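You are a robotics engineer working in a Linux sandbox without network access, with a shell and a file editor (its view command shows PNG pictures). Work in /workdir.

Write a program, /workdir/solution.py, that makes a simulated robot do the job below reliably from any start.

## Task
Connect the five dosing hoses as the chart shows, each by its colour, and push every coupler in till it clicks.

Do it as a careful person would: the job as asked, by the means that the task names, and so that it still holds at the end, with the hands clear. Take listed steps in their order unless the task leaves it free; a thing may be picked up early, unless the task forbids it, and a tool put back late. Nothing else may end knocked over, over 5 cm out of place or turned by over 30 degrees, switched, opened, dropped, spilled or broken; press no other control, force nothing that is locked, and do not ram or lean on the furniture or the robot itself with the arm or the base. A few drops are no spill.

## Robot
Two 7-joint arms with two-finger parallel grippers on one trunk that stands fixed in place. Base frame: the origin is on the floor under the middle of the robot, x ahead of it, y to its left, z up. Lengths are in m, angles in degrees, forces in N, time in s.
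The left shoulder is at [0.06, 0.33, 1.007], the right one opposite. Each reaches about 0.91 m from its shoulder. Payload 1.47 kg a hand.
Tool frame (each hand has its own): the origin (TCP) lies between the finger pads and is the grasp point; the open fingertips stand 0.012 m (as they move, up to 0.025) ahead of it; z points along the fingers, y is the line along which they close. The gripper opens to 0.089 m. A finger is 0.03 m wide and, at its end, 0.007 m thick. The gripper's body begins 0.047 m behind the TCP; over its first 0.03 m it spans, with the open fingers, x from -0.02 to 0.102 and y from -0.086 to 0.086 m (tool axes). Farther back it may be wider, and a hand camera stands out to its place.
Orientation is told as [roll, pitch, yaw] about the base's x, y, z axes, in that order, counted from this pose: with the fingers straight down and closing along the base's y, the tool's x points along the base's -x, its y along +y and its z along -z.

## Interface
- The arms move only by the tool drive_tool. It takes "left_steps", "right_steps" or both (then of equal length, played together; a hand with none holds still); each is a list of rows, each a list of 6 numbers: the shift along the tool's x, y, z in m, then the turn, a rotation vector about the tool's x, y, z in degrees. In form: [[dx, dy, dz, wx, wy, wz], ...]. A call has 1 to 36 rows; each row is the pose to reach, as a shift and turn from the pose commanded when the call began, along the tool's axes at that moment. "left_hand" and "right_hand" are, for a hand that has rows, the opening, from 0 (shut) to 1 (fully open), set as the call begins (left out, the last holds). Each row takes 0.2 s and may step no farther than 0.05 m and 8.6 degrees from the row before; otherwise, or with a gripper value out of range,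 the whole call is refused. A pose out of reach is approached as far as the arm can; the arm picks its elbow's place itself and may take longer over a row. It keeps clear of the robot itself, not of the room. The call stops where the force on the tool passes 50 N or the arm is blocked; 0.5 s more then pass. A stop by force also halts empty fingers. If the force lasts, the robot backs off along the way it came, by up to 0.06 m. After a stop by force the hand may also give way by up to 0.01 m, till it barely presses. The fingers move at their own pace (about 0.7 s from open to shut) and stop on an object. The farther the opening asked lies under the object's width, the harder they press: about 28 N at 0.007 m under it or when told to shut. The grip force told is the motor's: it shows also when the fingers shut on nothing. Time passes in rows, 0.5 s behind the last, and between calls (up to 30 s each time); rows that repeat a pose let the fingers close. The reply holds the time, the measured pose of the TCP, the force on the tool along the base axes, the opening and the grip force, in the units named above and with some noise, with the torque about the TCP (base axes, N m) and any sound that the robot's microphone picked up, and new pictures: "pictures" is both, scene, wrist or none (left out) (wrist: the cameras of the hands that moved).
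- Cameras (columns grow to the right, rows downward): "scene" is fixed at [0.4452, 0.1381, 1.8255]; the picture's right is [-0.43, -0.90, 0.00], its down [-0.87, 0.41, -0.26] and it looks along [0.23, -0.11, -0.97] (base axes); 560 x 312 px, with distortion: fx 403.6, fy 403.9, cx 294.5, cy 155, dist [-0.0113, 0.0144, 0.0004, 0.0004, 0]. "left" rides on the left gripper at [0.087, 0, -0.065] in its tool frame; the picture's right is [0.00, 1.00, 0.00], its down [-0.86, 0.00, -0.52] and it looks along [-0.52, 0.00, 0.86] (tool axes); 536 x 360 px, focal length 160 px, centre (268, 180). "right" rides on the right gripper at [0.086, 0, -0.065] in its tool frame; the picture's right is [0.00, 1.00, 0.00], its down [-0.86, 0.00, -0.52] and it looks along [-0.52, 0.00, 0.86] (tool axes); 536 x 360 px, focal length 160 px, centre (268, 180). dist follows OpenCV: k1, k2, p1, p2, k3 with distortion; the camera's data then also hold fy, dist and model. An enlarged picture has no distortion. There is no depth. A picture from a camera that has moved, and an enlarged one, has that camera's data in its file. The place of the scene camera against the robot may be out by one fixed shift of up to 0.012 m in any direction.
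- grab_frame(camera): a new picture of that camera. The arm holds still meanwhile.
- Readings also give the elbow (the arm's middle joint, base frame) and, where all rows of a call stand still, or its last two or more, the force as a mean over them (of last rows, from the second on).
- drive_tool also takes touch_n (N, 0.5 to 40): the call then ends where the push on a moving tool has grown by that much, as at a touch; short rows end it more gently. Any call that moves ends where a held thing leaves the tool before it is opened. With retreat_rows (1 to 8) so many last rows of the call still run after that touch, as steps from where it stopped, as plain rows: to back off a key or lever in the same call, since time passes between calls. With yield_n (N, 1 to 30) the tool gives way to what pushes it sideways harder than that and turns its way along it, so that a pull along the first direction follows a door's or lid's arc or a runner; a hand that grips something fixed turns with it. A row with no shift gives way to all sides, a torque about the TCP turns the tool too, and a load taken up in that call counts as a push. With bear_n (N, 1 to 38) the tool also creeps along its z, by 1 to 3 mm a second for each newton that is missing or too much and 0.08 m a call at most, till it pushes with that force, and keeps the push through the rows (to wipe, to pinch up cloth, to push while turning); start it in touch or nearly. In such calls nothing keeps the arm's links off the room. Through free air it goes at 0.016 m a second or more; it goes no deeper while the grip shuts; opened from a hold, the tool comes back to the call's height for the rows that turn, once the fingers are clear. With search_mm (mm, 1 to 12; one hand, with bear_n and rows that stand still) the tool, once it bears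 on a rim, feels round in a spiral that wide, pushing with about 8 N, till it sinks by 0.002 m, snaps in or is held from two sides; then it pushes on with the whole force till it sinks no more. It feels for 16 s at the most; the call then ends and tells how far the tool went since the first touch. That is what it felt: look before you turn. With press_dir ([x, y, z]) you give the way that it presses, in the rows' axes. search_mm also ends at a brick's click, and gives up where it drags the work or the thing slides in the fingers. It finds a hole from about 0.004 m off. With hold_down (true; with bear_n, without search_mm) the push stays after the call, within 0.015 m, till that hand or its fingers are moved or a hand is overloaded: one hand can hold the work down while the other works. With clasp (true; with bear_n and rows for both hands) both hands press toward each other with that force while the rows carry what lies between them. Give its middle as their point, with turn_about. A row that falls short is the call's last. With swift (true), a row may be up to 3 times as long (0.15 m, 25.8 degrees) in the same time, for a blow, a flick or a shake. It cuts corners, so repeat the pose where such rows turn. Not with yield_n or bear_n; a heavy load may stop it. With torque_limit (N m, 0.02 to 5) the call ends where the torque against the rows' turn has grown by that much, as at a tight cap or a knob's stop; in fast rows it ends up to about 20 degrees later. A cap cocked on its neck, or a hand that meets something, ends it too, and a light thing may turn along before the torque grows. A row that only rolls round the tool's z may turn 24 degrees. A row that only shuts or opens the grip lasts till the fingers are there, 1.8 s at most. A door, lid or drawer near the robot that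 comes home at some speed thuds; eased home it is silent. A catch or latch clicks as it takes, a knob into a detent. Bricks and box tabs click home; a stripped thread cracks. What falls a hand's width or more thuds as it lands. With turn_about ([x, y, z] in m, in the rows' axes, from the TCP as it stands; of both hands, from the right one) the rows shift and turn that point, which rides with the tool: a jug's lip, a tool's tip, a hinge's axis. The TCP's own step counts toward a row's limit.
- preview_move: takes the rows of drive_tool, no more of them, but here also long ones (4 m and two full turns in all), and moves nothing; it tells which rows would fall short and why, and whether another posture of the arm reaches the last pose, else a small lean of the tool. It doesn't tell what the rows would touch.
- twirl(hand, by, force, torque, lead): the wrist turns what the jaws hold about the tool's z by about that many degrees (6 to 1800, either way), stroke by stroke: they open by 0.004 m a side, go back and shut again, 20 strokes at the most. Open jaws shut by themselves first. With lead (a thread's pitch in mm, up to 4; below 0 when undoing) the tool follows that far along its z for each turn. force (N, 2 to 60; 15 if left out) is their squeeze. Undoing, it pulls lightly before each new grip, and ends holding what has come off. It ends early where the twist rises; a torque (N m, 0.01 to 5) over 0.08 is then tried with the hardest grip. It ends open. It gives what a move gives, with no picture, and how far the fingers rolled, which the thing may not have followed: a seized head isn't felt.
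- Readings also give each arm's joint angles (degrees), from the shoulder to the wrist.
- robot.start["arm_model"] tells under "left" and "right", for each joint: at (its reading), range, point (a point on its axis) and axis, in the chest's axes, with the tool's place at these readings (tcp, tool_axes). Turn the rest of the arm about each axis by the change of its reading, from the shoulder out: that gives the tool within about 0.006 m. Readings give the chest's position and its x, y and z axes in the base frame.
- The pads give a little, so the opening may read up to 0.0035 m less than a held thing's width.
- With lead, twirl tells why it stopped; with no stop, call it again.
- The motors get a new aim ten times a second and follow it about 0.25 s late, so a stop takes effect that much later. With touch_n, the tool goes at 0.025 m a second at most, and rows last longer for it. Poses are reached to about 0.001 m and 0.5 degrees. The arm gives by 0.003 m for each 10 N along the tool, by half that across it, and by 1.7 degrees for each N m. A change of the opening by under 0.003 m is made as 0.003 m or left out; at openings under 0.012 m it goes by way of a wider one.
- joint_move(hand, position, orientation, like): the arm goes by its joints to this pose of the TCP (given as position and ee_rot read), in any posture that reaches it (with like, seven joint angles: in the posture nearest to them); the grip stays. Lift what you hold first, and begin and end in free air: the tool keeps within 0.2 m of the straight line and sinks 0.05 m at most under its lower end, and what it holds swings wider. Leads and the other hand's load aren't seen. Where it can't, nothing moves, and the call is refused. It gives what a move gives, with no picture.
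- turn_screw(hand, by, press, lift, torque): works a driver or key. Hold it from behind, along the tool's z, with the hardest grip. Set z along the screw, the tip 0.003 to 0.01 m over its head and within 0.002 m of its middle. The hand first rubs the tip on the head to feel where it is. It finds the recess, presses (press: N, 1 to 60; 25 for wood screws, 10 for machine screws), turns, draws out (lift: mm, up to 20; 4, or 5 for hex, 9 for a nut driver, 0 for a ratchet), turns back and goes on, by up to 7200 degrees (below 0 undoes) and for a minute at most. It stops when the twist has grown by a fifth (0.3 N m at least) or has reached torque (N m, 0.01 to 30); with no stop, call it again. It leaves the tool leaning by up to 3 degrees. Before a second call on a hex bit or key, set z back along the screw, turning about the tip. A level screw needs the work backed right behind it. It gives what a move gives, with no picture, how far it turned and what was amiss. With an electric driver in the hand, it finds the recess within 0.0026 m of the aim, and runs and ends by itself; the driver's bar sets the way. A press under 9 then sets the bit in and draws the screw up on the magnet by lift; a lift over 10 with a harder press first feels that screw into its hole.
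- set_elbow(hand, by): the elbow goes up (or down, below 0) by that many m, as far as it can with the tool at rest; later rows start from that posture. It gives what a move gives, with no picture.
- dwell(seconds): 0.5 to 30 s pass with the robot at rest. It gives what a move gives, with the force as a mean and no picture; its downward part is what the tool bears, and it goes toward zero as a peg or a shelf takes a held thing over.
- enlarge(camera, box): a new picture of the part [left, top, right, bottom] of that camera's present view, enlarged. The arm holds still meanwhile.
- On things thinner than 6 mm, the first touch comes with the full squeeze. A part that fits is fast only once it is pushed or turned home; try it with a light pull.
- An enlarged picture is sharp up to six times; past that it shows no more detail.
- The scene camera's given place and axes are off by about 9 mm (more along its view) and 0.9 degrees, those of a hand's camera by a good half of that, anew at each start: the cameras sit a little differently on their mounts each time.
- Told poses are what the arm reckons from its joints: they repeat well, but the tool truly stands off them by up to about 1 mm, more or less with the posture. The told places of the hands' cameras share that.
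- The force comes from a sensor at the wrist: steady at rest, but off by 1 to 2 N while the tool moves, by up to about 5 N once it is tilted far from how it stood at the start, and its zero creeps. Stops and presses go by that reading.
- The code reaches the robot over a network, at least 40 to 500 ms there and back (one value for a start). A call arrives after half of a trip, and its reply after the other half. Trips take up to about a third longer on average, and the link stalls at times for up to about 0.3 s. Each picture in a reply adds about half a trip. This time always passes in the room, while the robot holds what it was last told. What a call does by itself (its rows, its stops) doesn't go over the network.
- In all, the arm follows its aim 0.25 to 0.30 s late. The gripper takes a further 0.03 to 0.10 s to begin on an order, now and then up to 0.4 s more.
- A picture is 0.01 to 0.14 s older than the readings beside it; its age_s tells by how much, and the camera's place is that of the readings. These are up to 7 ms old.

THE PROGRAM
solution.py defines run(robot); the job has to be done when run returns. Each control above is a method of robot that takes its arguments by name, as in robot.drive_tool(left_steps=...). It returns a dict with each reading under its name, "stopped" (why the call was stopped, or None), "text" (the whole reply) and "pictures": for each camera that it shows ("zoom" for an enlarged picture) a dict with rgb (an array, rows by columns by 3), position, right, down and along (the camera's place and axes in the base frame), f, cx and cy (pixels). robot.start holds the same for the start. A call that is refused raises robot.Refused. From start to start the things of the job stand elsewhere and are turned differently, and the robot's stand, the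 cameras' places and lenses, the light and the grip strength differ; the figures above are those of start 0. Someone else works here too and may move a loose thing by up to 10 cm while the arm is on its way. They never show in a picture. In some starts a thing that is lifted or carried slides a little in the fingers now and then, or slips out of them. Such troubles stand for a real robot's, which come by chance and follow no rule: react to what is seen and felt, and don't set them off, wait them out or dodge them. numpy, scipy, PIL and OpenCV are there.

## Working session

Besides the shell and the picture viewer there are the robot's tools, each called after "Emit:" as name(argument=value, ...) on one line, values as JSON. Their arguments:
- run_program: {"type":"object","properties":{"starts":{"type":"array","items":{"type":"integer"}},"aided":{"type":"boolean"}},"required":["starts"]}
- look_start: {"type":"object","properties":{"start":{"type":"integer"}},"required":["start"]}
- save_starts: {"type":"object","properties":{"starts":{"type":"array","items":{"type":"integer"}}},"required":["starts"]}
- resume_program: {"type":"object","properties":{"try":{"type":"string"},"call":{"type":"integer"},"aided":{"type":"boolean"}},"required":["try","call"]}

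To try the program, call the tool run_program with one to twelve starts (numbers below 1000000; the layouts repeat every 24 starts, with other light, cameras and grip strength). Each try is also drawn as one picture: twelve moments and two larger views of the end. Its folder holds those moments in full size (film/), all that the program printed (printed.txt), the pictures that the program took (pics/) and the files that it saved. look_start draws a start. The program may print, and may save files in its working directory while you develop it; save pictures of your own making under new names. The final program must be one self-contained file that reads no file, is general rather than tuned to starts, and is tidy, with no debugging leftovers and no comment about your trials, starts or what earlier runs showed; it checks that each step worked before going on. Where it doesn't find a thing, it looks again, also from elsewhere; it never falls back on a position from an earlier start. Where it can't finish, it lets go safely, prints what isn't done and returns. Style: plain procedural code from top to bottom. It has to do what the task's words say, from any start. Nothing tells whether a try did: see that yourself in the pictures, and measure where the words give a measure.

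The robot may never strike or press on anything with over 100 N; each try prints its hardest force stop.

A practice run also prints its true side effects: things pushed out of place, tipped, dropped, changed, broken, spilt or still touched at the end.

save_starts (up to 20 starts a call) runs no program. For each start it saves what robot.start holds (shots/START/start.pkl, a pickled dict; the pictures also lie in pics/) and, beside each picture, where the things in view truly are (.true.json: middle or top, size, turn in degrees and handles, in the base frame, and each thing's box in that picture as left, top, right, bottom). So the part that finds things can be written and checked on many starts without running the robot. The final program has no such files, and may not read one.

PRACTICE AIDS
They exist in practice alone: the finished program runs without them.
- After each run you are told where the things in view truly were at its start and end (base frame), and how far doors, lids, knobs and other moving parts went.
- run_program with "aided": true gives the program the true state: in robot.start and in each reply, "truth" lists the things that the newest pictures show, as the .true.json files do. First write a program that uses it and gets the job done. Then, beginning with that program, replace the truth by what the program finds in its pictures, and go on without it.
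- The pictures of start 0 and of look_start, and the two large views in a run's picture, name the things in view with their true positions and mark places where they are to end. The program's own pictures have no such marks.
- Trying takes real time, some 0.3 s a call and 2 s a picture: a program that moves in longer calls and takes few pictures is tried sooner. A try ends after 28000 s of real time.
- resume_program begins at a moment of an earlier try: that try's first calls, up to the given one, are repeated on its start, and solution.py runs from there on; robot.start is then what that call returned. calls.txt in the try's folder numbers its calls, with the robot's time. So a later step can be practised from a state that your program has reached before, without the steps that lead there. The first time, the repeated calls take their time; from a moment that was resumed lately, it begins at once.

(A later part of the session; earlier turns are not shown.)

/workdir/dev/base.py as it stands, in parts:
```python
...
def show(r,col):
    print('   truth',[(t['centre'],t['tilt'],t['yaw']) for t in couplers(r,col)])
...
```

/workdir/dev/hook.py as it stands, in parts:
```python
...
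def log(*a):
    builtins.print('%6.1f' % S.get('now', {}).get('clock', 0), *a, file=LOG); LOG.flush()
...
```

View /workdir/v/a.png

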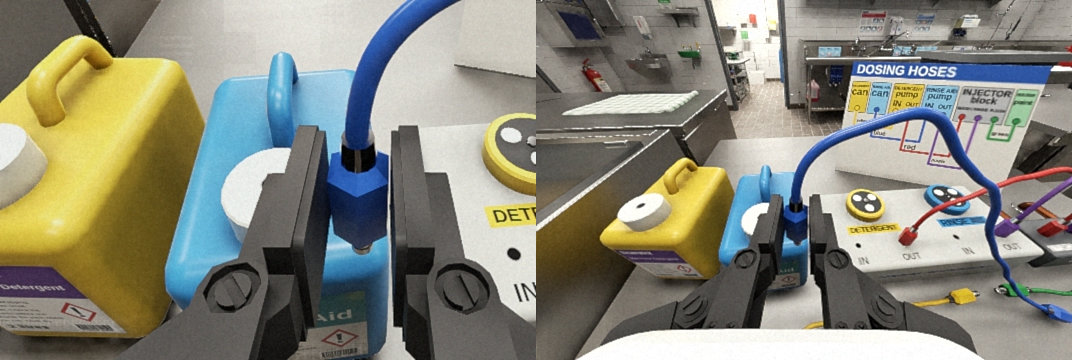

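```bash
cd /workdir && f(){ grep -v "grab_frame\|enlarge\|joint" runs/$1/log.txt | sed -e 's/stopped in row [0-9]* ([a-z]* hand)://' -e 's/the force on the tool changed by as much as was asked.*/TOUCH/' | cut -c1-200; }; f 013_start0 | sed -n '/=== END yellow/,$p' | grep -v "refit free\|let go\|spots" | head -120
```

```text
 681.6 === END yellow {7: 'purple', 5: 'purple', 3: 'red', 6: 'red'} [[0.629, 0.432, 0.751], [0.662, -0.029, 0.751]]
 688.0   measure yellow [0.6281 0.4348 0.748 ] [-0.12  0.99  0.04] match 0.89 err [ 1.1  0.8 -0. ] tilt 92/90 ang 2
 688.0   grip left cost 1.26 depth 0.004 lean 10 z [-0.02  0.17 -0.98]
 688.0 #370 drive l {'left_hand': 0.28} [0.5186, 0.5019, 1.0114] [-19 -12  -1 130   0  40   0]  F [-0.2, 0.3, 0.7] gap 0.0249  
 697.2 #374 drive l  [0.6312, 0.418, 0.7914] [ -4  34  -2 101 -13  46 -80]  F [-0.5, -0.1, 0.3] gap 0.0249  
 700.5 #375 drive l {'touch_n': 3} [0.6294, 0.4221, 0.7676] [ -5  36  -2 102 -13  43 -80]  F [-0.3, -0.2, 0.7] gap 0.0249  
 703.1 #376 drive l {'left_hand': 0.0} [0.6296, 0.4221, 0.7681] [ -5  36  -2 102 -13  43 -80]  F [-0.2, -0.3, 0.9] gap 0.0185  
 704.9 #377 drive l {'touch_n': 8} [0.6298, 0.4215, 0.7984] [ -5  32  -2 102 -12  47 -81]  F [-0.5, 0.0, 0.0] gap 0.0185  
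 707.3   held TRUE [-0.009   0.0003  0.0222] lean 9.7 was [-0.0087  0.      0.0215] 9.7 short 0.0066
 715.0 #384 drive l {'left_hand': 0.0} [0.6927, 0.3624, 0.9586] [-25  35  28 130   7 -63 -18]  F [0.5, 0.2, 0.5] gap 0.0185  
 718.1   putting down RuntimeError: the can is no longer where it was
 722.9 #387 drive l {'touch_n': 3} [0.6415, 0.4315, 0.7747] [ -5  37  -2  98 -12  45 -81]  F [-0.3, 0.0, 0.7] gap 0.0165  TOUCH
 726.0 #388 drive l {'left_hand': 0.34} [0.6415, 0.4315, 0.7747] [ -5  37  -2  98 -12  45 -81]  F [-0.3, 0.0, 0.4] gap 0.0299  
 727.7 #389 drive l  [0.6419, 0.425, 0.8198] [ -5  32  -2  98 -12  50 -82]  F [-0.7, -0.1, 0.5] gap 0.0299  
 729.7   put down at [0.6398 0.4439 0.7485]
 729.7 !!! yellow hose: the can is no longer where it was
 729.7 === END yellow {7: 'purple', 5: 'purple', 3: 'red', 6: 'red'} [[0.64, 0.444, 0.749], [0.662, -0.029, 0.751]]
 743.3   measure yellow [0.6398 0.4441 0.748 ] [-0.15  0.99  0.01] match 0.89 err [ 0.8  0.1 -0. ] tilt 90/90 ang 1
 743.3   grip left cost 1.26 depth 0.004 lean 10 z [-0.03  0.17 -0.98]
 743.3 #401 drive l {'left_hand': 0.28} [0.5299, 0.5137, 1.0091] [-20  -9  -1 128   0  40   0]  F [-0.7, -0.3, 1.0] gap 0.0253  
 751.7 #405 drive l  [0.6424, 0.4271, 0.7914] [ -5  36  -2  98 -12  48 -80]  F [-0.4, -0.1, 0.6] gap 0.0253  
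 754.0 #406 drive l {'touch_n': 3} [0.6421, 0.4311, 0.7684] [ -5  38  -2  98 -12  45 -79]  F [-0.4, 0.1, 1.0] gap 0.0253  
 756.8 #407 drive l {'left_hand': 0.0} [0.6425, 0.431, 0.771] [ -5  38  -2  98 -12  45 -79]  F [-1.7, -0.3, 4.2] gap 0.0176  
 758.6 #408 drive l {'touch_n': 8} [0.6417, 0.431, 0.7981] [ -5  35  -2  98 -12  48 -80]  F [-0.8, 0.0, 0.5] gap 0.0176  
 761.0   held TRUE [-0.0092  0.0008  0.0241] lean 10.0 was [-0.0085  0.      0.0245] 10.0 short 0.0071
 768.9 #415 drive l {'left_hand': 0.0} [0.6916, 0.363, 0.9593] [ 18  34 -23 131   2 -62  12]  F [-0.1, -0.1, 0.6] gap 0.0176  
 772.1   putting down RuntimeError: the can is no longer where it was
 779.8 #420 drive l {'touch_n': 3} [0.6321, 0.4311, 0.7713] [ -5  36  -2 101 -12  44 -79]  F [0.1, -0.4, 1.2] gap 0.0176  TOUCH
 783.3 #421 drive l {'left_hand': 0.34} [0.632, 0.4311, 0.7714] [ -5  36  -2 101 -12  44 -79]  F [-0.3, 0.3, 0.7] gap 0.0299  
 785.0 #422 drive l  [0.6337, 0.4244, 0.8161] [ -5  32  -2 100 -12  50 -80]  F [-0.4, -0.2, 0.5] gap 0.0299  
 786.8   put down at [0.6298 0.4442 0.7484]
 786.8 !!! yellow hose: the can is no longer where it was
 786.8 === END yellow {7: 'purple', 5: 'purple', 3: 'red', 6: 'red'} [[0.63, 0.444, 0.748], [0.662, -0.029, 0.751]]
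 800.8   measure yellow [0.625  0.4303 0.7561] [-0.76  0.38 -0.52] match 0.88 err [1.  0.3 0.1] tilt 58/60 ang 3
 800.8   grip left cost 0.45 depth 0.009 lean 16 z [ 0.29 -0.   -0.96]
 800.8 #434 drive l {'left_hand': 0.28} [0.5197, 0.5144, 1.0087] [-20 -11  -2 130   0  39   0]  F [-0.4, -0.1, 0.6] gap 0.0249  
 811.1 #440 drive l  [0.621, 0.4265, 0.7968] [-13  25   3 121   7  17 -40]  F [-0.3, 0.1, 0.3] gap 0.0249  
 813.4 #441 drive l {'touch_n': 3} [0.6281, 0.4278, 0.7746] [-13  29   3 119   7  16 -40]  F [-0.6, -0.1, 0.3] gap 0.0249  
 816.2 #442 drive l {'left_hand': 0.0} [0.628, 0.4277, 0.7747] [-13  29   3 119   7  16 -40]  F [-0.4, 0.2, 0.8] gap 0.018  
 818.0 #443 drive l {'touch_n': 8} [0.628, 0.4273, 0.8043] [-13  25   3 120   7  19 -39]  F [-0.6, 0.5, 0.2] gap 0.018  
 820.6   held TRUE [-0.0086  0.0006  0.0166] lean 15.5 was [-0.0086  0.      0.0175] 15.3 short 0.0046
 827.2 #449 drive l {'left_hand': 0.0} [0.6991, 0.3642, 0.9584] [ -1  28   0 130   5 -53  -2]  F [0.2, 0.0, 0.9] gap 0.018  
 830.7   putting down RuntimeError: the can is no longer where it was
 833.1 !!! yellow hose: the left arm met something: stopped (left hand): the force on the tool passed its limit at 59 N (the readings are from after the stop); the commanded pose is now the measured o
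 833.1 === END yellow {7: 'purple', 5: 'purple', 3: 'red', 6: 'red'} [[0.625, 0.43, 0.756], [0.662, -0.029, 0.751]]
 857.5   measure yellow [0.7061 0.3647 0.7538] [-0.41 -0.91  0.1 ] match 0.71 err [ 0.1 -0.3  3.8] tilt 96/81 ang 15
 864.9   measure yellow [0.6931 0.3841 0.8057] [-0.04  0.69  0.73] match 0.54 err [-9.9 19.1 57.7] tilt 136/90 ang 129
 873.7   measure yellow [0.7037 0.368  0.7569] [0.23 0.84 0.49] match 0.73 err [0.7 4.  8.9] tilt 119/87 ang 156
 873.7   grip left cost inf
 873.7   grip left cost 6.59 depth 0.000 lean -30 z [ 0.48 -0.23 -0.84]
 873.7   grip right cost inf depth 0.000 lean -30 z [ 0.48 -0.23 -0.84]
 873.7 #481 drive l {'left_hand': 0.28} [0.6397, 0.4548, 0.9803] [ -9  10  -4 110   1  40   0]  F [-0.5, 0.0, 0.4] gap 0.0249  ['heard: thud']
 884.3   refit held moved [-1.7  0.2  0.2] turned 0.3 match 0.11 err [ 47.6 -13.5   8.8] tilt 120/90 ang 140
 884.3 #484 drive l {'left_hand': 0.0} [0.6651, 0.3773, 0.8158] [ -29   29   25  118   37   10 -168]  F [-0.5, 0.8, 0.3] gap 0.0  
 887.0 #485 drive l {'left_hand': 0.34} [0.6651, 0.3772, 0.8158] [ -29   29   25  118   37   10 -168]  F [-0.4, 0.6, 0.4] gap 0.0299  
 888.7 #486 drive l  [0.6457, 0.3866, 0.8544] [ -39   22   34  123   29   13 -162]  F [-0.4, 1.1, -0.1] gap 0.0299  
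 890.7 !!! yellow hose: the yellow coupler no longer lies where it was
 890.7 === END yellow {7: 'purple', 5: 'purple', 3: 'red', 6: 'red'} [[0.665, 0.377, 0.748], [0.662, -0.029, 0.751]]
 898.6   measure yellow [0.6585 0.3839 0.749 ] [-0.69 -0.72  0.11] match 0.83 err [1.5 0.9 1. ] tilt 97/90 ang 7
 898.6   grip left cost inf
 898.6   grip right cost inf
 898.6   grip left cost 3.03 depth 0.003 lean -20 z [ 0.24  0.25 -0.94]
 898.6   grip right cost inf depth 0.000 lean -30 z [ 0.35  0.36 -0.87]
 898.6 #493 drive l {'left_hand': 0.28} [0.5554, 0.4468, 0.9682] [-12  -6  -1 131   0  33   0]  F [-0.5, 0.2, 0.3] gap 0.0249  
 908.4 #496 drive l  [0.654, 0.3795, 0.7899] [  5  31  -8 111 -23  26  64]  F [-0.4, -0.6, 1.0] gap 0.0249  
 910.8 #497 drive l {'touch_n': 3} [0.6597, 0.3855, 0.7688] [  5  34  -9 110 -23  23  65]  F [0.1, 0.3, 0.6] gap 0.0249  
 913.4 #498 drive l {'left_hand': 0.0} [0.6598, 0.3845, 0.7688] [  5  34  -9 110 -23  23  65]  F [-0.7, -0.2, 1.4] gap 0.0185  
 915.2 #499 drive l {'touch_n': 8} [0.6594, 0.385, 0.7987] [  5  30  -8 110 -22  27  63]  F [-0.6, -0.6, 0.5] gap 0.0185  
 917.8   held TRUE [-0.0094  0.0004  0.0186] lean -20.0 was [-0.0084  0.      0.0183] -20.2 short 0.0099
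 917.8   putting down NoneType: None
 920.1 #502 drive l {'touch_n': 3} [0.6211, 0.3652, 0.7693] [ 10  29 -12 119 -27  20  70]  F [-0.1, -0.4, 1.0] gap 0.0185  TOUCH
 923.8 #503 drive l {'left_hand': 0.34} [0.6211, 0.3652, 0.7692] [ 10  29 -12 119 -27  20  70]  F [-0.1, -0.3, 1.2] gap 0.0299  
 925.5 #504 drive l  [0.6121, 0.355, 0.8111] [ 10  22 -11 122 -26  25  69]  F [-0.5, -0.3, 0.8] gap 0.0299  
 927.4   put down at [0.6198 0.363  0.7484]
 927.4 === END yellow {7: 'purple', 5: 'purple', 3: 'red', 6: 'red'} [[0.665, 0.377, 0.748], [0.62, 0.363, 0.748]]
 933.4   measure yellow [0.6199 0.3637 0.7476] [-0.78 -0.63  0.  ] match 0.84 err [ 0.9  0.7 -0.4] tilt 90/90 ang 2
 933.4   grip left cost 3.70 depth -0.001 lean 10 z [ 0.03 -0.31 -0.95]
 933.4   grip right cost inf depth -0.001 lean 10 z [ 0.03 -0.31 -0.95]
 933.4   grip left cost 1.32 depth 0.006 lean 0 z [-0.  0. -1.]
 933.4   grip right cost inf depth -0.001 lean -20 z [ 0.19  0.31 -0.93]
 933.4 #511 drive l {'left_hand': 0.28} [0.51, 0.4332, 0.9287] [-13 -11   0 144   0  26   0]  F [-0.3, -0.2, 0.8] gap 0.0253  
 942.3 #514 drive l  [0.626, 0.3704, 0.7886] [ -3  32  -1 105   1  44  34]  F [-0.3, 0.1, 0.2] gap 0.0253  
 944.7 #515 drive l {'touch_n': 3} [0.6267, 0.3692, 0.7652] [ -3  34  -1 105   1  41  35]  F [-0.4, 0.4, 0.4] gap 0.0253  
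 947.4 #516 drive l {'left_hand': 0.0} [0.6268, 0.3692, 0.7655] [ -3  34  -1 105   1  41  35]  F [-0.2, 0.2, 0.7] gap 0.0185  
 949.1 #517 drive l {'touch_n': 8} [0.627, 0.3696, 0.795] [ -3  31  -1 104   1  45  35]  F [-0.4, 0.2, -0.1] gap 0.0185  
 951.6   held TRUE [-0.0096  0.0007  0.017 ] lean 0.0 was [-0.0091  0.      0.0183] -0.1 short 0.0076
 951.6   putting down NoneType: None
 954.0 #520 drive l {'touch_n': 3} [0.6071, 0.3697, 0.7654] [ -3  31  -1 110   1  39  34]  F [-0.1, 0.3, 1.0] gap 0.0185  TOUCH
 957.8 #521 drive l {'left_hand': 0.34} [0.607, 0.3698, 0.7654] [ -3  31  -1 110   1  39  34]  F [-0.6, 0.2, 0.5] gap 0.0299  
 959.5 #522 drive l  [0.6069, 0.3698, 0.8107] [ -3  26  -1 109   1  44  34]  F [-0.2, 0.3, 0.5] gap 0.0299  
 961.3   put down at [0.5998 0.363  0.7484]
 961.3 === END yellow {7: 'purple', 5: 'purple', 3: 'red', 6: 'red'} [[0.665, 0.377, 0.748], [0.6, 0.363, 0.748]]
 967.8   measure yellow [0.5717 0.3437 0.7503] [-0.28 -0.9  -0.32] match 0.82 err [ 0.7  0.7 -0.7] tilt 71/75 ang 4
 967.8   grip left cost 0.42 depth 0.009 lean 10 z [ 0.05  0.15 -0.99]
 967.8   grip right cost inf depth 0.003 lean 10 z [-0.32  0.24 -0.92]
 967.8 #529 drive l {'left_hand': 0.28} [0.4892, 0.4327, 0.9286] [-13 -15  -1 148   0  26   0]  F [-0.4, 0.0, 0.6] gap 0.0249  
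 976.0 #532 drive l  [0.5718, 0.3464, 0.7908] [  4  22  -4 121 -13  35  83]  F [-0.2, 0.3, 0.7] gap 0.0249  
 978.3 #533 drive l {'touch_n': 3} [0.5736, 0.3495, 0.7689] [  4  25  -4 121 -13  32  84]  F [-0.3, -0.3, 0.7] gap 0.0249  
 981.1 #534 drive l {'left_hand': 0.0} [0.5735, 0.3494, 0.7688] [  4  25  -4 121 -13  32  84]  F [-0.4, -0.2, 0.7] gap 0.0167  
 982.8 #535 drive l {'touch_n': 8} [0.5738, 0.3499, 0.7985] [  4  21  -4 121 -12  36  83]  F [-0.1, 0.2, 0.2] gap 0.0167  
 985.2   held TRUE [-0.01   -0.0006  0.0161] lean 6.2 was [-0.0089  0.      0.017 ] 10.0 short 0.0071
 995.0   socket 2 [0.7255 0.126  0.8107] was [0.7267 0.1261 0.8107]
 995.0   held TRUE [-0.0088 -0.0009  0.0146] lean 3.5 was [-0.01   -0.0006  0.0161] 6.2 short 0.0062
 995.0 #542 drive l  [0.7039, 0.1456, 0.8502] [ 79 102 -73 118  22 -45  81]  F [-7.6, 22.9, -6.3] gap 0.0161  
 998.3 #543 drive l {'touch_n': 2.5} [0.7037, 0.15, 0.8475] [ 78 102 -73 118  23 -46  81]  F [-2.6, 8.5, -2.2] gap 0.0161  TOUCH
1000.0 #544 drive l {'bear_n': 26, 'search_mm': 4} [0.7069, 0.1602, 0.8472] [ 77 102 -72 117  26 -45  79]  F [-6.7, 2.9, 8.9] gap 0.0161  ['the left tool went since the first touch: [0.0035, 0.0095, 0
1008.5 #545 drive l {'touch_n': 8} [0.7079, 0.1613, 0.8503] [ 77 101 -72 118  24 -45  79]  F [-1.7, 3.2, -1.4] gap 0.0161  
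1010.1   held TRUE [-0.0094 -0.001   0.0157] lean 15.5 was [-0.0088 -0.0009  0.0146] 3.5 short 0.0051
1010.1 #547 drive l  [0.7065, 0.1474, 0.855] [ 78  83 -71 120   4 -38  77]  F [-10.3, 23.5, -6.9] gap 0.0165  
1012.6 #548 drive l {'touch_n': 2.5} [0.7064, 0.1514, 0.8516] [ 78  83 -70 120   5 -38  77]  F [-3.4, 6.2, -1.8] gap 0.0165  TOUCH
1014.5 #549 drive l {'bear_n': 30, 'search_mm': 7} [0.7036, 0.1643, 0.8506] [ 76  83 -69 121   6 -42  74]  F [-4.3, -0.6, 8.9] gap 0.0161  ['the left tool went since the first touch: [-0.0026, 0.0126,
1027.0 #550 drive l {'touch_n': 8} [0.7042, 0.1673, 0.8549] [ 75  81 -69 122   5 -41  73]  F [-1.1, 1.2, -0.4] gap 0.0161  
1028.7   held TRUE [-0.009  -0.0001  0.0158] lean 14.5 was [-0.0094 -0.001   0.0157] 15.5 short 0.0049
1028.7 #552 drive l  [0.7068, 0.148, 0.8549] [ 77  82 -69 120   8 -38  72]  F [-10.0, 22.7, -5.5] gap 0.0161  
1031.6 #553 drive l {'touch_n': 2.5} [0.7064, 0.1518, 0.8523] [ 77  82 -68 120   9 -38  72]  F [-3.2, 6.5, -2.2] gap 0.0161  TOUCH
1033.5 #554 drive l {'bear_n': 34, 'search_mm': 10} [0.6962, 0.1577, 0.8503] [ 77  81 -66 122  14 -40  68]  F [2.7, 1.3, 8.9] gap 0.0161  ['the left tool went since the first touch: [-0.0101, 0.0059, 
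1051.5 #555 drive l {'touch_n': 8} [0.6943, 0.1587, 0.8544] [ 77  79 -66 123  11 -40  67]  F [-0.2, 2.7, -0.2] gap 0.0161  
1053.2 #556 drive l {'left_hand': 0.0} [0.6943, 0.1587, 0.8543] [ 77  79 -66 123  11 -40  67]  F [-0.4, 2.9, -0.4] gap 0.0161  
1054.7   putting down RuntimeError: the yellow coupler did not click in
1060.9 #560 drive l {'touch_n': 3} [0.5968, 0.1084, 0.792] [ 30  35  -5  98 -10  50 106]  F [1.3, 8.5, -0.4] gap 0.0161  TOUCH
```

```bash
cd /workdir && cat runs/013_start0/printed.txt | tail -30 | cut -c1-250; for s in 8 11 12; do echo == $s; grep '!!!\|=== END' runs/013_start$s/log.txt | sed -e 's/{.*}//' | cut -c1-170; done
```

```text
purple hose: the coupler did not come up freely
blue hose: the can is no longer where it was
blue hose: the can is no longer where it was
blue hose: the can is no longer where it was
blue hose: the can is no longer where it was
blue hose: the can is no longer where it was
yellow hose: the can is no longer where it was
yellow hose: the can is no longer where it was
yellow hose: the left arm met something: stopped (left hand): the force on the tool passed its limit at 59 N (the readings are from after the stop); the commanded pose is now the measured one
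yellow hose: the yellow coupler no longer lies where it was
yellow hose: the yellow coupler did not click in
green hose: the fingers have no room at the green coupler
green hose: the fingers have no room at the green coupler
green hose: the fingers have no room at the green coupler
green hose: the fingers have no room at the green coupler
green hose: the fingers have no room at the green coupler
green hose: the fingers have no room at the green coupler
{7: 'purple', 5: 'purple', 3: 'red', 6: 'red', 9: 'green'}
== 8
  44.3 === END red  [[0.568, -0.097, 0.75], [0.568, -0.097, 0.75]]
  99.2 !!! red hose: the coupler did not come up freely
  99.2 === END red  [[0.602, 0.035, 0.749], [0.568, -0.097, 0.75]]
 152.8 === END red  [[0.604, 0.033, 0.75], [0.497, -0.12, 0.761]]
 203.2 === END purple  [[0.588, 0.329, 0.751], [0.578, -0.012, 0.751]]
 223.1 !!! purple hose: the fingers missed the purple coupler
 223.1 === END purple  [[0.588, 0.329, 0.751], [0.577, -0.015, 0.748]]
 242.3 !!! purple hose: the coupler did not come up freely
 242.3 === END purple  [[0.588, 0.329, 0.751], [0.578, -0.002, 0.749]]
 274.9 === END purple  [[0.588, 0.329, 0.751], [0.592, -0.036, 0.749]]
 302.1 === END purple  [[0.588, 0.329, 0.751], [0.612, -0.055, 0.749]]
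 336.9 === END purple  [[0.682, -0.143, 0.761], [0.615, -0.057, 0.748]]
 376.8 === END blue  [[0.599, 0.13, 0.751], [0.621, -0.39, 0.751]]
 424.0 !!! blue hose: the can is no longer where it was
 424.0 === END blue  [[0.592, 0.203, 0.749], [0.621, -0.39, 0.751]]
 472.6 === END blue  [[0.591, 0.208, 0.747], [0.65, -0.211, 0.761]]
 501.6 === END blue  [[0.591, 0.208, 0.747], [0.602, -0.208, 0.753]]
 541.1 === END green  [[0.64, -0.245, 0.752], [0.623, -0.536, 0.753]]
 579.8 === END green  [[0.667, -0.329, 0.761], [0.625, -0.533, 0.747]]
 590.3 !!! green hose: the fingers have no room at the green coupler
 590.3 === END green  [[0.714, -0.307, 0.799], [0.625, -0.533, 0.747]]
 597.4 !!! green hose: the fingers have no room at the green coupler
 597.4 === END green  [[0.715, -0.307, 0.799], [0.625, -0.533, 0.747]]
 604.9 !!! green hose: the fingers have no room at the green coupler
 604.9 === END green  [[0.714, -0.307, 0.799], [0.625, -0.533, 0.747]]
 613.1 !!! green hose: the fingers have no room at the green coupler
 613.1 === END green  [[0.714, -0.307, 0.799], [0.625, -0.533, 0.747]]
 621.4 !!! green hose: the fingers have no room at the green coupler
 621.4 === END green  [[0.714, -0.307, 0.799], [0.625, -0.533, 0.747]]
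 628.0 !!! green hose: the fingers have no room at the green coupler
 628.0 === END yellow  [[0.635, 0.329, 0.749], [0.649, -0.134, 0.751]]
 665.4 === END yellow  [[0.622, 0.33, 0.749], [0.649, -0.134, 0.751]]
 693.0 === END yellow  [[0.612, 0.331, 0.749], [0.649, -0.134, 0.751]]
 720.6 === END yellow  [[0.602, 0.33, 0.749], [0.649, -0.134, 0.751]]
 757.9 === END yellow  [[0.602, 0.33, 0.748], [0.664, -0.037, 0.761]]
 792.7 === END yellow  [[0.602, 0.33, 0.748], [0.642, -0.017, 0.761]]
 842.8 !!! 
== 11
  45.5 === END purple  [[0.57, 0.447, 0.749], [0.563, 0.105, 0.752]]
  96.3 !!! purple hose: the right arm met something: stopped (right hand): the held thing left the tool; the commanded pose is now the measured one
  96.3 === END purple  [[0.57, 0.447, 0.749], [0.563, 0.102, 0.747]]
 158.9 === END purple  [[0.589, -0.063, 0.759], [0.581, 0.08, 0.761]]
 240.4 === END purple  [[0.589, -0.063, 0.759], [0.63, -0.275, 0.768]]
 280.4 === END red  [[0.575, -0.021, 0.75], [0.575, -0.021, 0.75]]
 330.1 === END red  [[0.572, -0.015, 0.749], [0.51, -0.053, 0.761]]
 383.3 === END yellow  [[0.622, 0.464, 0.749], [0.639, -0.0, 0.751]]
 436.1 !!! yellow hose: the can is no longer where it was
 436.1 === END yellow  [[0.64, 0.444, 0.749], [0.639, -0.0, 0.751]]
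 483.1 !!! yellow hose: the can is no longer where it was
 483.1 === END yellow  [[0.64, 0.444, 0.749], [0.639, -0.0, 0.751]]
 538.5 !!! yellow hose: the yellow coupler is not between the fingers
 538.5 === END yellow  [[0.722, 0.399, 0.749], [0.639, -0.0, 0.751]]
 584.9 === END yellow  [[0.721, 0.46, 0.761], [0.664, 0.097, 0.758]]
 638.2 !!! yellow hose: no loose yellow coupler was found
 638.2 === END yellow  [[0.721, 0.46, 0.761], [0.664, 0.097, 0.758]]
 696.1 !!! yellow hose: no loose yellow coupler was found
 696.1 === END yellow  [[0.721, 0.46, 0.761], [0.664, 0.097, 0.758]]
 754.4 !!! yellow hose: no loose yellow coupler was found
 754.4 === END green  [[0.649, -0.15, 0.751], [0.696, -0.437, 0.752]]
 760.6 !!! green hose: the fingers have no room at the green coupler
 760.6 === END green  [[0.649, -0.15, 0.751], [0.695, -0.439, 0.748]]
 795.2 === END green  [[0.62, 0.004, 0.749], [0.666, -0.288, 0.748]]
 827.7 === END green  [[0.62, 0.004, 0.749], [0.64, -0.309, 0.749]]
 869.5 === END green  [[0.68, -0.226, 0.761], [0.64, -0.309, 0.748]]
 909.7 === END blue  [[0.691, 0.293, 0.751], [0.671, -0.228, 0.752]]
 921.1 !!! blue hose: the fingers have no room at the blue coupler
 921.1 === END blue  [[0.692, 0.296, 0.748], [0.671, -0.228, 0.752]]
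 947.2 !!! blue hose: the fingers met something beside the blue coupler
 947.2 === END blue  [[0.692, 0.296, 0.748], [0.67, -0.229, 0.749]]
 956.4 !!! blue hose: the fingers have no room at the blue coupler
 956.4 === END blue  [[0.692, 0.296, 0.748], [0.67, -0.229, 0.749]]
 982.6 !!! blue hose: the fingers met something beside the blue coupler
 982.6 === END blue  [[0.692, 0.296, 0.748], [0.67, -0.229, 0.749]]
 990.8 !!! blue hose: the fingers have no room at the blue coupler
 990.8 === END blue  [[0.692, 0.296, 0.747], [0.67, -0.229, 0.749]]
1014.2 !!! blue hose: the fingers met something beside the blue coupler
1014.2 === END blue  [[0.692, 0.296, 0.747], [0.67, -0.229, 0.749]]
1021.5 !!! blue hose: the fingers have no room at the blue coupler
1027.1 !!! 
== 12
  43.1 === END red  [[0.577, 0.1, 0.752], [0.572, -0.321, 0.752]]
  89.8 === END red  [[0.577, 0.102, 0.748], [0.633, -0.132, 0.76]]
 130.6 === END purple  [[0.581, 0.55, 0.749], [0.569, 0.208, 0.754]]
 190.6 !!! purple hose: the coupler did not come up freely
 190.6 === END purple  [[0.581, 0.55, 0.749], [0.58, -0.216, 0.749]]
 236.3 === END purple  [[0.681, 0.056, 0.76], [0.581, -0.215, 0.747]]
 276.7 === END blue  [[0.611, 0.296, 0.753], [0.601, -0.223, 0.752]]
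 314.1 === END blue  [[0.617, 0.288, 0.748], [0.651, -0.008, 0.76]]
 336.0 !!! blue hose: the fingers missed the blue coupler
 336.0 === END blue  [[0.617, 0.288, 0.748], [0.646, -0.016, 0.752]]
 366.2 === END blue  [[0.617, 0.288, 0.748], [0.63, -0.017, 0.754]]
 405.7 === END yellow  [[0.639, 0.563, 0.753], [0.651, 0.102, 0.754]]
 453.8 !!! yellow hose: the can is no longer where it was
 453.8 === END yellow  [[0.64, 0.527, 0.748], [0.651, 0.102, 0.754]]
 491.2 !!! yellow hose: the left arm met something: stopped (left hand): the held thing left the tool; the commanded pose is now the measured one
 491.2 === END yellow  [[0.64, 0.446, 0.748], [0.651, 0.102, 0.754]]
 521.0 !!! yellow hose: the left arm met something: stopped (left hand): the held thing left the tool; the commanded pose is now the measured one
 521.0 === END yellow  [[0.659, 0.487, 0.748], [0.651, 0.102, 0.754]]
 550.5 === END yellow  [[0.64, 0.521, 0.748], [0.651, 0.102, 0.754]]
 589.3 !!! yellow hose: the can is no longer where it was
 589.3 === END yellow  [[0.64, 0.527, 0.748], [0.651, 0.102, 0.754]]
 631.9 === END yellow  [[0.64, 0.547, 0.748], [0.651, 0.102, 0.754]]
 675.8 !!! yellow hose: the can is no longer where it was
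 675.8 === END green  [[0.662, -0.017, 0.755], [0.642, -0.308, 0.752]]
 716.0 === END green  [[0.687, -0.123, 0.76], [0.644, -0.31, 0.748]]
 757.6 === END green  [[0.64, -0.113, 0.762], [0.644, -0.31, 0.748]]
 786.7 === END green  [[0.64, -0.131, 0.754], [0.644, -0.31, 0.748]]
 832.6 !!! 
```

View /workdir/runs/013_start8/film.png

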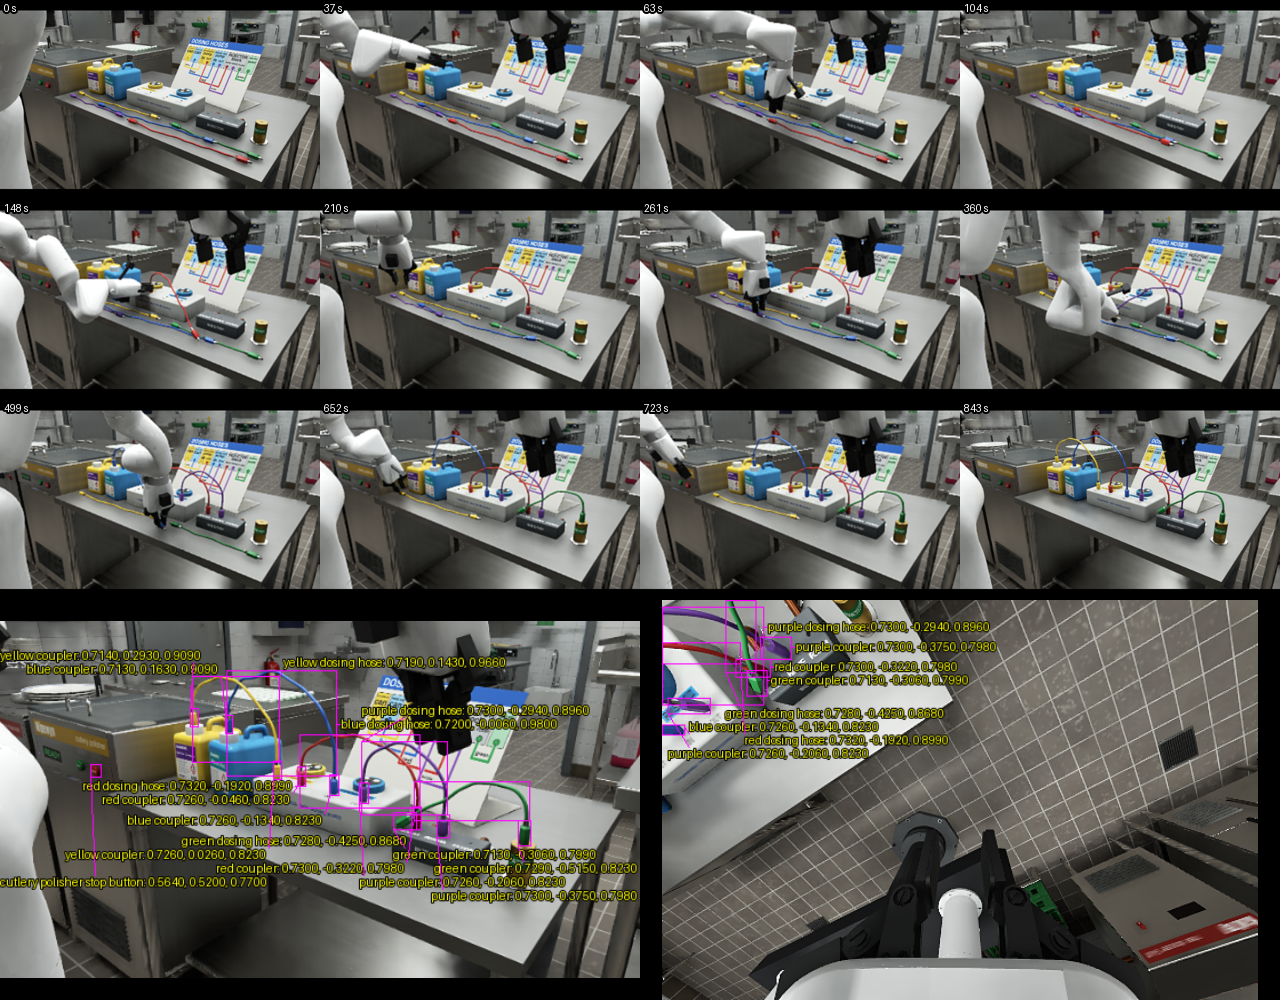

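```bash
cd /workdir && cat > dev/show.sh <<'EOF'
#!/bin/bash
# show.sh run from to
awk -v a=$2 -v b=$3 '$1+0>=a && $1+0<=b' /workdir/runs/$1/log.txt | grep -v "grab_frame\|enlarge\|let go" | sed -e 's/stopped in row [0-9]* ([a-z]* hand)://' -e 's/the force on the tool changed by as much as was asked.*/TOUCH/' -e 's/it sank and bears again, or is held from two sides[^[]*/SANK /' -e 's/  */ /g' | cut -c1-190
EOF
chmod +x dev/show.sh; dev/show.sh 013_start8 56 100; echo ....; dev/show.sh 013_start8 208 300 | grep -v joint
```

```text
 56.7 #36 drive l {'left_hand': 0.28} [0.3797, 0.5201, 1.0604] [-31 -33 0 136 0 62 0] F [-1.0, -0.5, -0.4] gap 0.0248 
 59.2 #37 joint l [0.4742, 0.201, 0.9391] [ 12 3 7 117 -3 71 -20] dq 7 F [-0.7, -0.3, -0.6] gap 0.0248 
 61.1 #38 joint l [0.5679, -0.116, 0.8179] [ 44 61 0 46 -7 80 -41] dq 1 F [-1.1, -0.1, -0.6] gap 0.0248 
 63.3 refit free moved [0.8 1. 0.6] turned 2.4 match 0.88 err [-0.1 -1.3 0.3] tilt 88/90 ang 2
 63.3 #40 drive l [0.5669, -0.1113, 0.7898] [ 43 61 0 51 -7 75 -41] F [-0.7, 0.0, -0.4] gap 0.0248 
 64.8 #41 drive l {'touch_n': 3} [0.5671, -0.1072, 0.7676] [ 43 61 0 55 -8 71 -40] F [-0.7, 0.2, 0.0] gap 0.0248 
 67.0 #42 drive l {'left_hand': 0.0} [0.5666, -0.1079, 0.7677] [ 43 61 0 55 -8 71 -41] F [-1.9, -1.0, 2.0] gap 0.0185 
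 68.3 #43 drive l {'touch_n': 8} [0.5671, -0.1076, 0.797] [ 43 59 0 54 -8 74 -41] F [-1.1, -0.1, -0.6] gap 0.0185 
 70.4 held TRUE [-0.011 0.0004 0.0222] lean 10.0 was [-0.0091 0. 0.0212] 9.9 short 0.0086
 70.4 #45 joint l [0.5763, -0.0953, 0.8341] [ 41 35 -2 99 2 26 -30] dq 2 F [-0.6, -0.2, -0.4] gap 0.0185 
 72.5 #46 joint l [0.5856, -0.0839, 0.8727] [ 51 32 -9 119 17 -21 -22] dq 0 F [-1.2, 0.1, 0.1] gap 0.0185 
 74.3 #47 joint l [0.6627, -0.0792, 0.8648] [ 20 66 34 94 20 -66 -38] dq 33 F [-1.9, 1.1, -0.3] gap 0.0185 
 76.2 socket 3 [ 0.7254 -0.0466 0.8109] was [ 0.7263 -0.0467 0.8109]
 76.2 held TRUE [-0.0112 0.0001 0.0218] lean 8.7 was [-0.011 0.0004 0.0222] 10.0 short 0.0088
 76.2 #50 drive l [0.7022, -0.0377, 0.8606] [ 15 66 32 93 14 -63 -34] F [-1.6, 0.8, 0.1] gap 0.0185 
 78.1 #51 drive l {'touch_n': 2.5} [0.7087, -0.041, 0.8507] [ 16 69 31 89 13 -62 -34] F [-1.2, 0.8, 1.0] gap 0.0185 TOUCH
 80.8 #52 drive l {'bear_n': 26, 'search_mm': 4} [0.7054, -0.0386, 0.8401] [ 17 72 30 88 10 -65 -32] F [-2.5, 0.6, 2.9] gap 0.0185 SANK ['the left tool went since the first touch: [-0.0026, 
 85.8 #53 drive l {'touch_n': 8} [0.7059, -0.0384, 0.8486] [ 17 71 30 88 10 -66 -31] F [-4.9, 2.2, 9.9] gap 0.0185 TOUCH
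 87.1 #54 drive l {'left_hand': 0.0} [0.7058, -0.0384, 0.8486] [ 17 71 30 88 10 -66 -31] F [-5.0, 2.3, 9.7] gap 0.0185 
 88.2 putting down RuntimeError: the coupler did not come up freely
 88.2 #55 joint l [0.6527, -0.0238, 0.8894] [ 14 38 20 117 6 -34 -35] dq 1 F [-1.2, 0.3, 0.4] gap 0.0164 
 89.9 #56 joint l [0.637, -0.0093, 0.8591] [ 17 30 14 114 2 -2 -41] dq 0 F [-0.8, 0.5, 0.4] gap 0.0164 
 91.4 #57 joint l [0.6027, 0.0196, 0.7983] [ 33 46 -1 78 -8 63 -50] dq 1 F [-0.6, -0.2, -0.3] gap 0.0164 
 93.7 #58 drive l {'touch_n': 3} [0.6033, 0.0199, 0.773] [ 33 48 -1 78 -9 60 -49] F [-0.7, 0.1, 0.7] gap 0.0164 TOUCH
 96.5 #59 drive l {'left_hand': 0.34} [0.6031, 0.0199, 0.7728] [ 33 48 -1 78 -9 60 -49] F [-0.8, 0.0, -0.3] gap 0.0301 
 97.7 #60 drive l [0.6034, 0.0134, 0.8173] [ 33 45 0 76 -9 66 -49] F [-0.8, -0.3, -0.6] gap 0.0301 
 99.2 put down at [0.6017 0.0346 0.749 ]
 99.2 !!! red hose: the coupler did not come up freely
 99.2 === END red {} [[0.602, 0.035, 0.749], [0.568, -0.097, 0.75]]
 99.2 #61 joint l [0.4918, 0.2673, 0.9382] [ 14 -1 -4 122 -4 64 -25] dq 3 F [-0.5, -0.2, -0.2] gap 0.0301 
....
 210.3 spots purple 1 [[0.576, -0.012, 0.753]]
 210.3 measure purple [ 0.5772 -0.0146 0.7478] [ 0.01 -0.99 -0.1 ] match 0.86 err [ 1.2 -1.6 -0.2] tilt 84/90 ang 7
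 210.3 grip right cost 2.20 depth 0.004 lean 10 z [ 0. -0.17 -0.98]
 210.3 #140 drive r {'right_hand': 0.28} [0.4677, 0.0581, 0.9108] [ 43 9 1 124 -1 25 1] F [0.3, 0.1, 0.3] gap 0.0248 
 214.5 refit free moved [-0.9 -0.6 0.3] turned 2.7 match 0.88 err [ 0.6 -2.5 -0.3] tilt 88/90 ang 2
 214.5 #143 drive r [0.5761, 0.0011, 0.7898] [ 36 44 0 83 -9 60 -50] F [0.3, 0.2, 0.0] gap 0.0248 
 215.8 #144 drive r {'touch_n': 3} [0.5779, -0.0022, 0.7724] [ 35 45 0 83 -9 57 -50] F [-0.1, 0.5, 0.8] gap 0.0248 TOUCH
 218.2 #145 drive r {'right_hand': 0.0} [0.5779, -0.0016, 0.7756] [ 35 45 0 84 -9 57 -50] F [-0.3, 0.8, 4.4] gap 0.0136 
 219.5 #146 drive r {'right_hand': 0.34} [0.578, -0.0015, 0.7761] [ 35 45 0 84 -9 57 -50] F [0.2, 0.5, -0.2] gap 0.0301 
 221.6 #147 drive r [0.5772, 0.0052, 0.8167] [ 36 42 0 81 -9 63 -50] F [0.0, 0.0, -0.4] gap 0.0301 
 223.1 !!! purple hose: the fingers missed the purple coupler
 223.1 === END purple {3: 'red', 6: 'red'} [[0.588, 0.329, 0.751], [0.577, -0.015, 0.748]]
 227.8 spots purple 1 [[0.576, -0.011, 0.753]]
 227.8 measure purple [ 0.578 -0.0145 0.7476] [-0. -1. -0.1] match 0.87 err [ 1. -0.5 -0.4] tilt 84/90 ang 6
 227.8 grip right cost 3.19 depth 0.004 lean 10 z [-0. -0.17 -0.98]
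 227.8 #154 drive r {'right_hand': 0.28} [0.4667, 0.0557, 0.9077] [ 42 9 1 125 0 24 0] F [0.3, 0.1, -0.3] gap 0.0248 
 232.0 refit free moved [-1.4 -0. 0.2] turned 2.2 match 0.86 err [ 1. -1.9 -0.4] tilt 89/90 ang 1
 232.0 #157 drive r [0.5783, 0.0004, 0.7895] [ 36 44 -1 82 -8 60 -50] F [0.3, 0.2, -0.2] gap 0.0248 
 233.3 #158 drive r {'touch_n': 3} [0.5787, -0.0025, 0.7729] [ 36 45 -1 83 -9 58 -50] F [0.4, 0.3, 0.6] gap 0.0248 TOUCH
 235.6 #159 drive r {'right_hand': 0.0} [0.5786, -0.0024, 0.7736] [ 36 45 -1 83 -9 58 -50] F [1.1, 1.0, 2.5] gap 0.0164 
 236.8 #160 drive r {'touch_n': 8} [0.5779, -0.0026, 0.7864] [ 36 44 -1 83 -9 59 -50] F [-0.1, 0.4, -0.1] gap 0.0 the held thing left the tool; the commanded pose is now the measured 
 238.1 #161 drive r {'right_hand': 0.0} [0.5782, -0.0024, 0.7865] [ 36 44 -1 83 -9 59 -50] F [0.3, 0.4, -0.1] gap 0.0 
 239.1 #162 drive r {'right_hand': 0.34} [0.5782, -0.0024, 0.7866] [ 36 44 -1 83 -9 59 -50] F [0.0, 0.4, -0.2] gap 0.0301 
 240.8 #163 drive r [0.5783, 0.0048, 0.8307] [ 36 41 -1 80 -9 65 -50] F [-0.1, 0.2, -0.1] gap 0.0301 
 242.3 !!! purple hose: the coupler did not come up freely
 242.3 === END purple {3: 'red', 6: 'red'} [[0.588, 0.329, 0.751], [0.578, -0.002, 0.749]]
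 246.9 spots purple 1 [[0.578, -0.013, 0.754]]
 246.9 measure purple [ 0.5798 -0.0154 0.7484] [-0.04 -1. 0.01] match 0.88 err [ 0.8 -0.4 0.4] tilt 91/90 ang 1
 246.9 grip right cost 3.43 depth 0.002 lean 22 z [-0.02 -0.37 -0.93]
 246.9 grip left cost 1.97 depth 0.007 lean 0 z [-0. 0. -1.]
 246.9 grip right cost 1.97 depth 0.007 lean 0 z [-0. 0. -1.]
 253.4 #172 drive l {'left_hand': 0.28} [0.3799, 0.5199, 1.0602] [-29 -33 -1 136 -1 62 0] F [-0.7, 0.1, 0.0] gap 0.0248 
 259.5 refit free moved [-0.1 -1. 1.2] turned 1.0 match 0.87 err [-0.3 -0.5 -0.8] tilt 89/90 ang 1
 259.5 #175 drive l [0.579, -0.0061, 0.7859] [ 34 41 -1 90 0 50 120] F [-0.5, 0.0, -0.1] gap 0.0248 
 260.8 #176 drive l {'touch_n': 3} [0.5797, -0.0066, 0.7711] [ 34 42 -1 90 1 48 120] F [-0.6, -0.1, 0.5] gap 0.0248 TOUCH
 263.1 #177 drive l {'left_hand': 0.0} [0.5799, -0.0066, 0.7711] [ 34 42 -1 90 1 48 120] F [-0.2, 0.9, 2.1] gap 0.0185 
 265.1 #178 drive l {'touch_n': 8} [0.5793, -0.007, 0.8003] [ 34 40 -1 89 1 51 120] F [-0.4, 0.0, -0.2] gap 0.0185 
 267.2 held TRUE [-0.009 0. 0.0223] lean -0.3 was [-0.0089 0. 0.0239] -0.0 short 0.0070
 267.2 putting down NoneType: None
 268.6 #181 drive l {'touch_n': 3} [0.5918, -0.0268, 0.7714] [ 35 46 -1 82 1 51 121] F [-0.5, -0.6, 1.1] gap 0.0185 TOUCH
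 271.7 #182 drive l {'left_hand': 0.34} [0.592, -0.0264, 0.7709] [ 35 46 -1 82 1 51 121] F [-0.2, -0.1, 0.2] gap 0.0304 
 273.4 #183 drive l [0.5919, -0.0266, 0.8165] [ 35 42 -1 81 1 56 121] F [-0.5, -0.1, 0.0] gap 0.0304 
 274.9 put down at [ 0.5917 -0.036 0.7486]
 274.9 === END purple {3: 'red', 6: 'red'} [[0.588, 0.329, 0.751], [0.592, -0.036, 0.749]]
 283.4 spots purple 1 [[0.591, -0.034, 0.753]]
 283.4 measure purple [ 0.5926 -0.0365 0.7484] [ 0.09 -0.99 -0.12] match 0.88 err [ 1.6 -0.5 -0.6] tilt 83/86 ang 5
 283.4 grip right cost 2.84 depth 0.005 lean 10 z [ 0.02 -0.17 -0.98]
 283.4 #192 drive r {'right_hand': 0.28} [0.4817, 0.0334, 0.9087] [ 41 8 0 126 0 24 0] F [0.2, 0.2, 0.1] gap 0.0248 
 287.8 refit free moved [-1.1 -0.2 0.6] turned 3.0 match 0.83 err [ 1.5 -1.8 -1. ] tilt 87/86 ang 2
 287.8 #195 drive r [0.5898, -0.0219, 0.7886] [ 34 43 -1 85 -9 58 -57] F [-0.1, 0.5, -0.2] gap 0.0248 
 289.1 #196 drive r {'touch_n': 3} [0.5921, -0.0242, 0.7721] [ 34 45 -1 85 -10 56 -56] F [-0.1, 0.3, 0.6] gap 0.0248 TOUCH
 291.4 #197 drive r {'right_hand': 0.0} [0.592, -0.024, 0.7726] [ 34 44 -1 85 -10 56 -56] F [-0.1, 0.4, 1.9] gap 0.0175 
 292.7 #198 drive r {'touch_n': 8} [0.5914, -0.0242, 0.8021] [ 34 42 -1 84 -10 59 -57] F [0.3, 0.2, -0.3] gap 0.0175 
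 294.8 held TRUE [-0.0063 -0.0014 0.0256] lean 11.2 was [-0.0092 0. 0.0266] 10.1 short 0.0046
 294.8 putting down NoneType: None
 296.2 #201 drive r {'touch_n': 3} [0.6123, -0.0441, 0.7728] [ 31 46 -1 82 -10 56 -59] F [0.1, 0.3, 0.4] gap 0.0175 TOUCH
 299.3 #202 drive r {'right_hand': 0.34} [0.6122, -0.0441, 0.7728] [ 31 46 -1 82 -10 56 -59] F [0.1, 0.4, -0.2] gap 0.0304 
```

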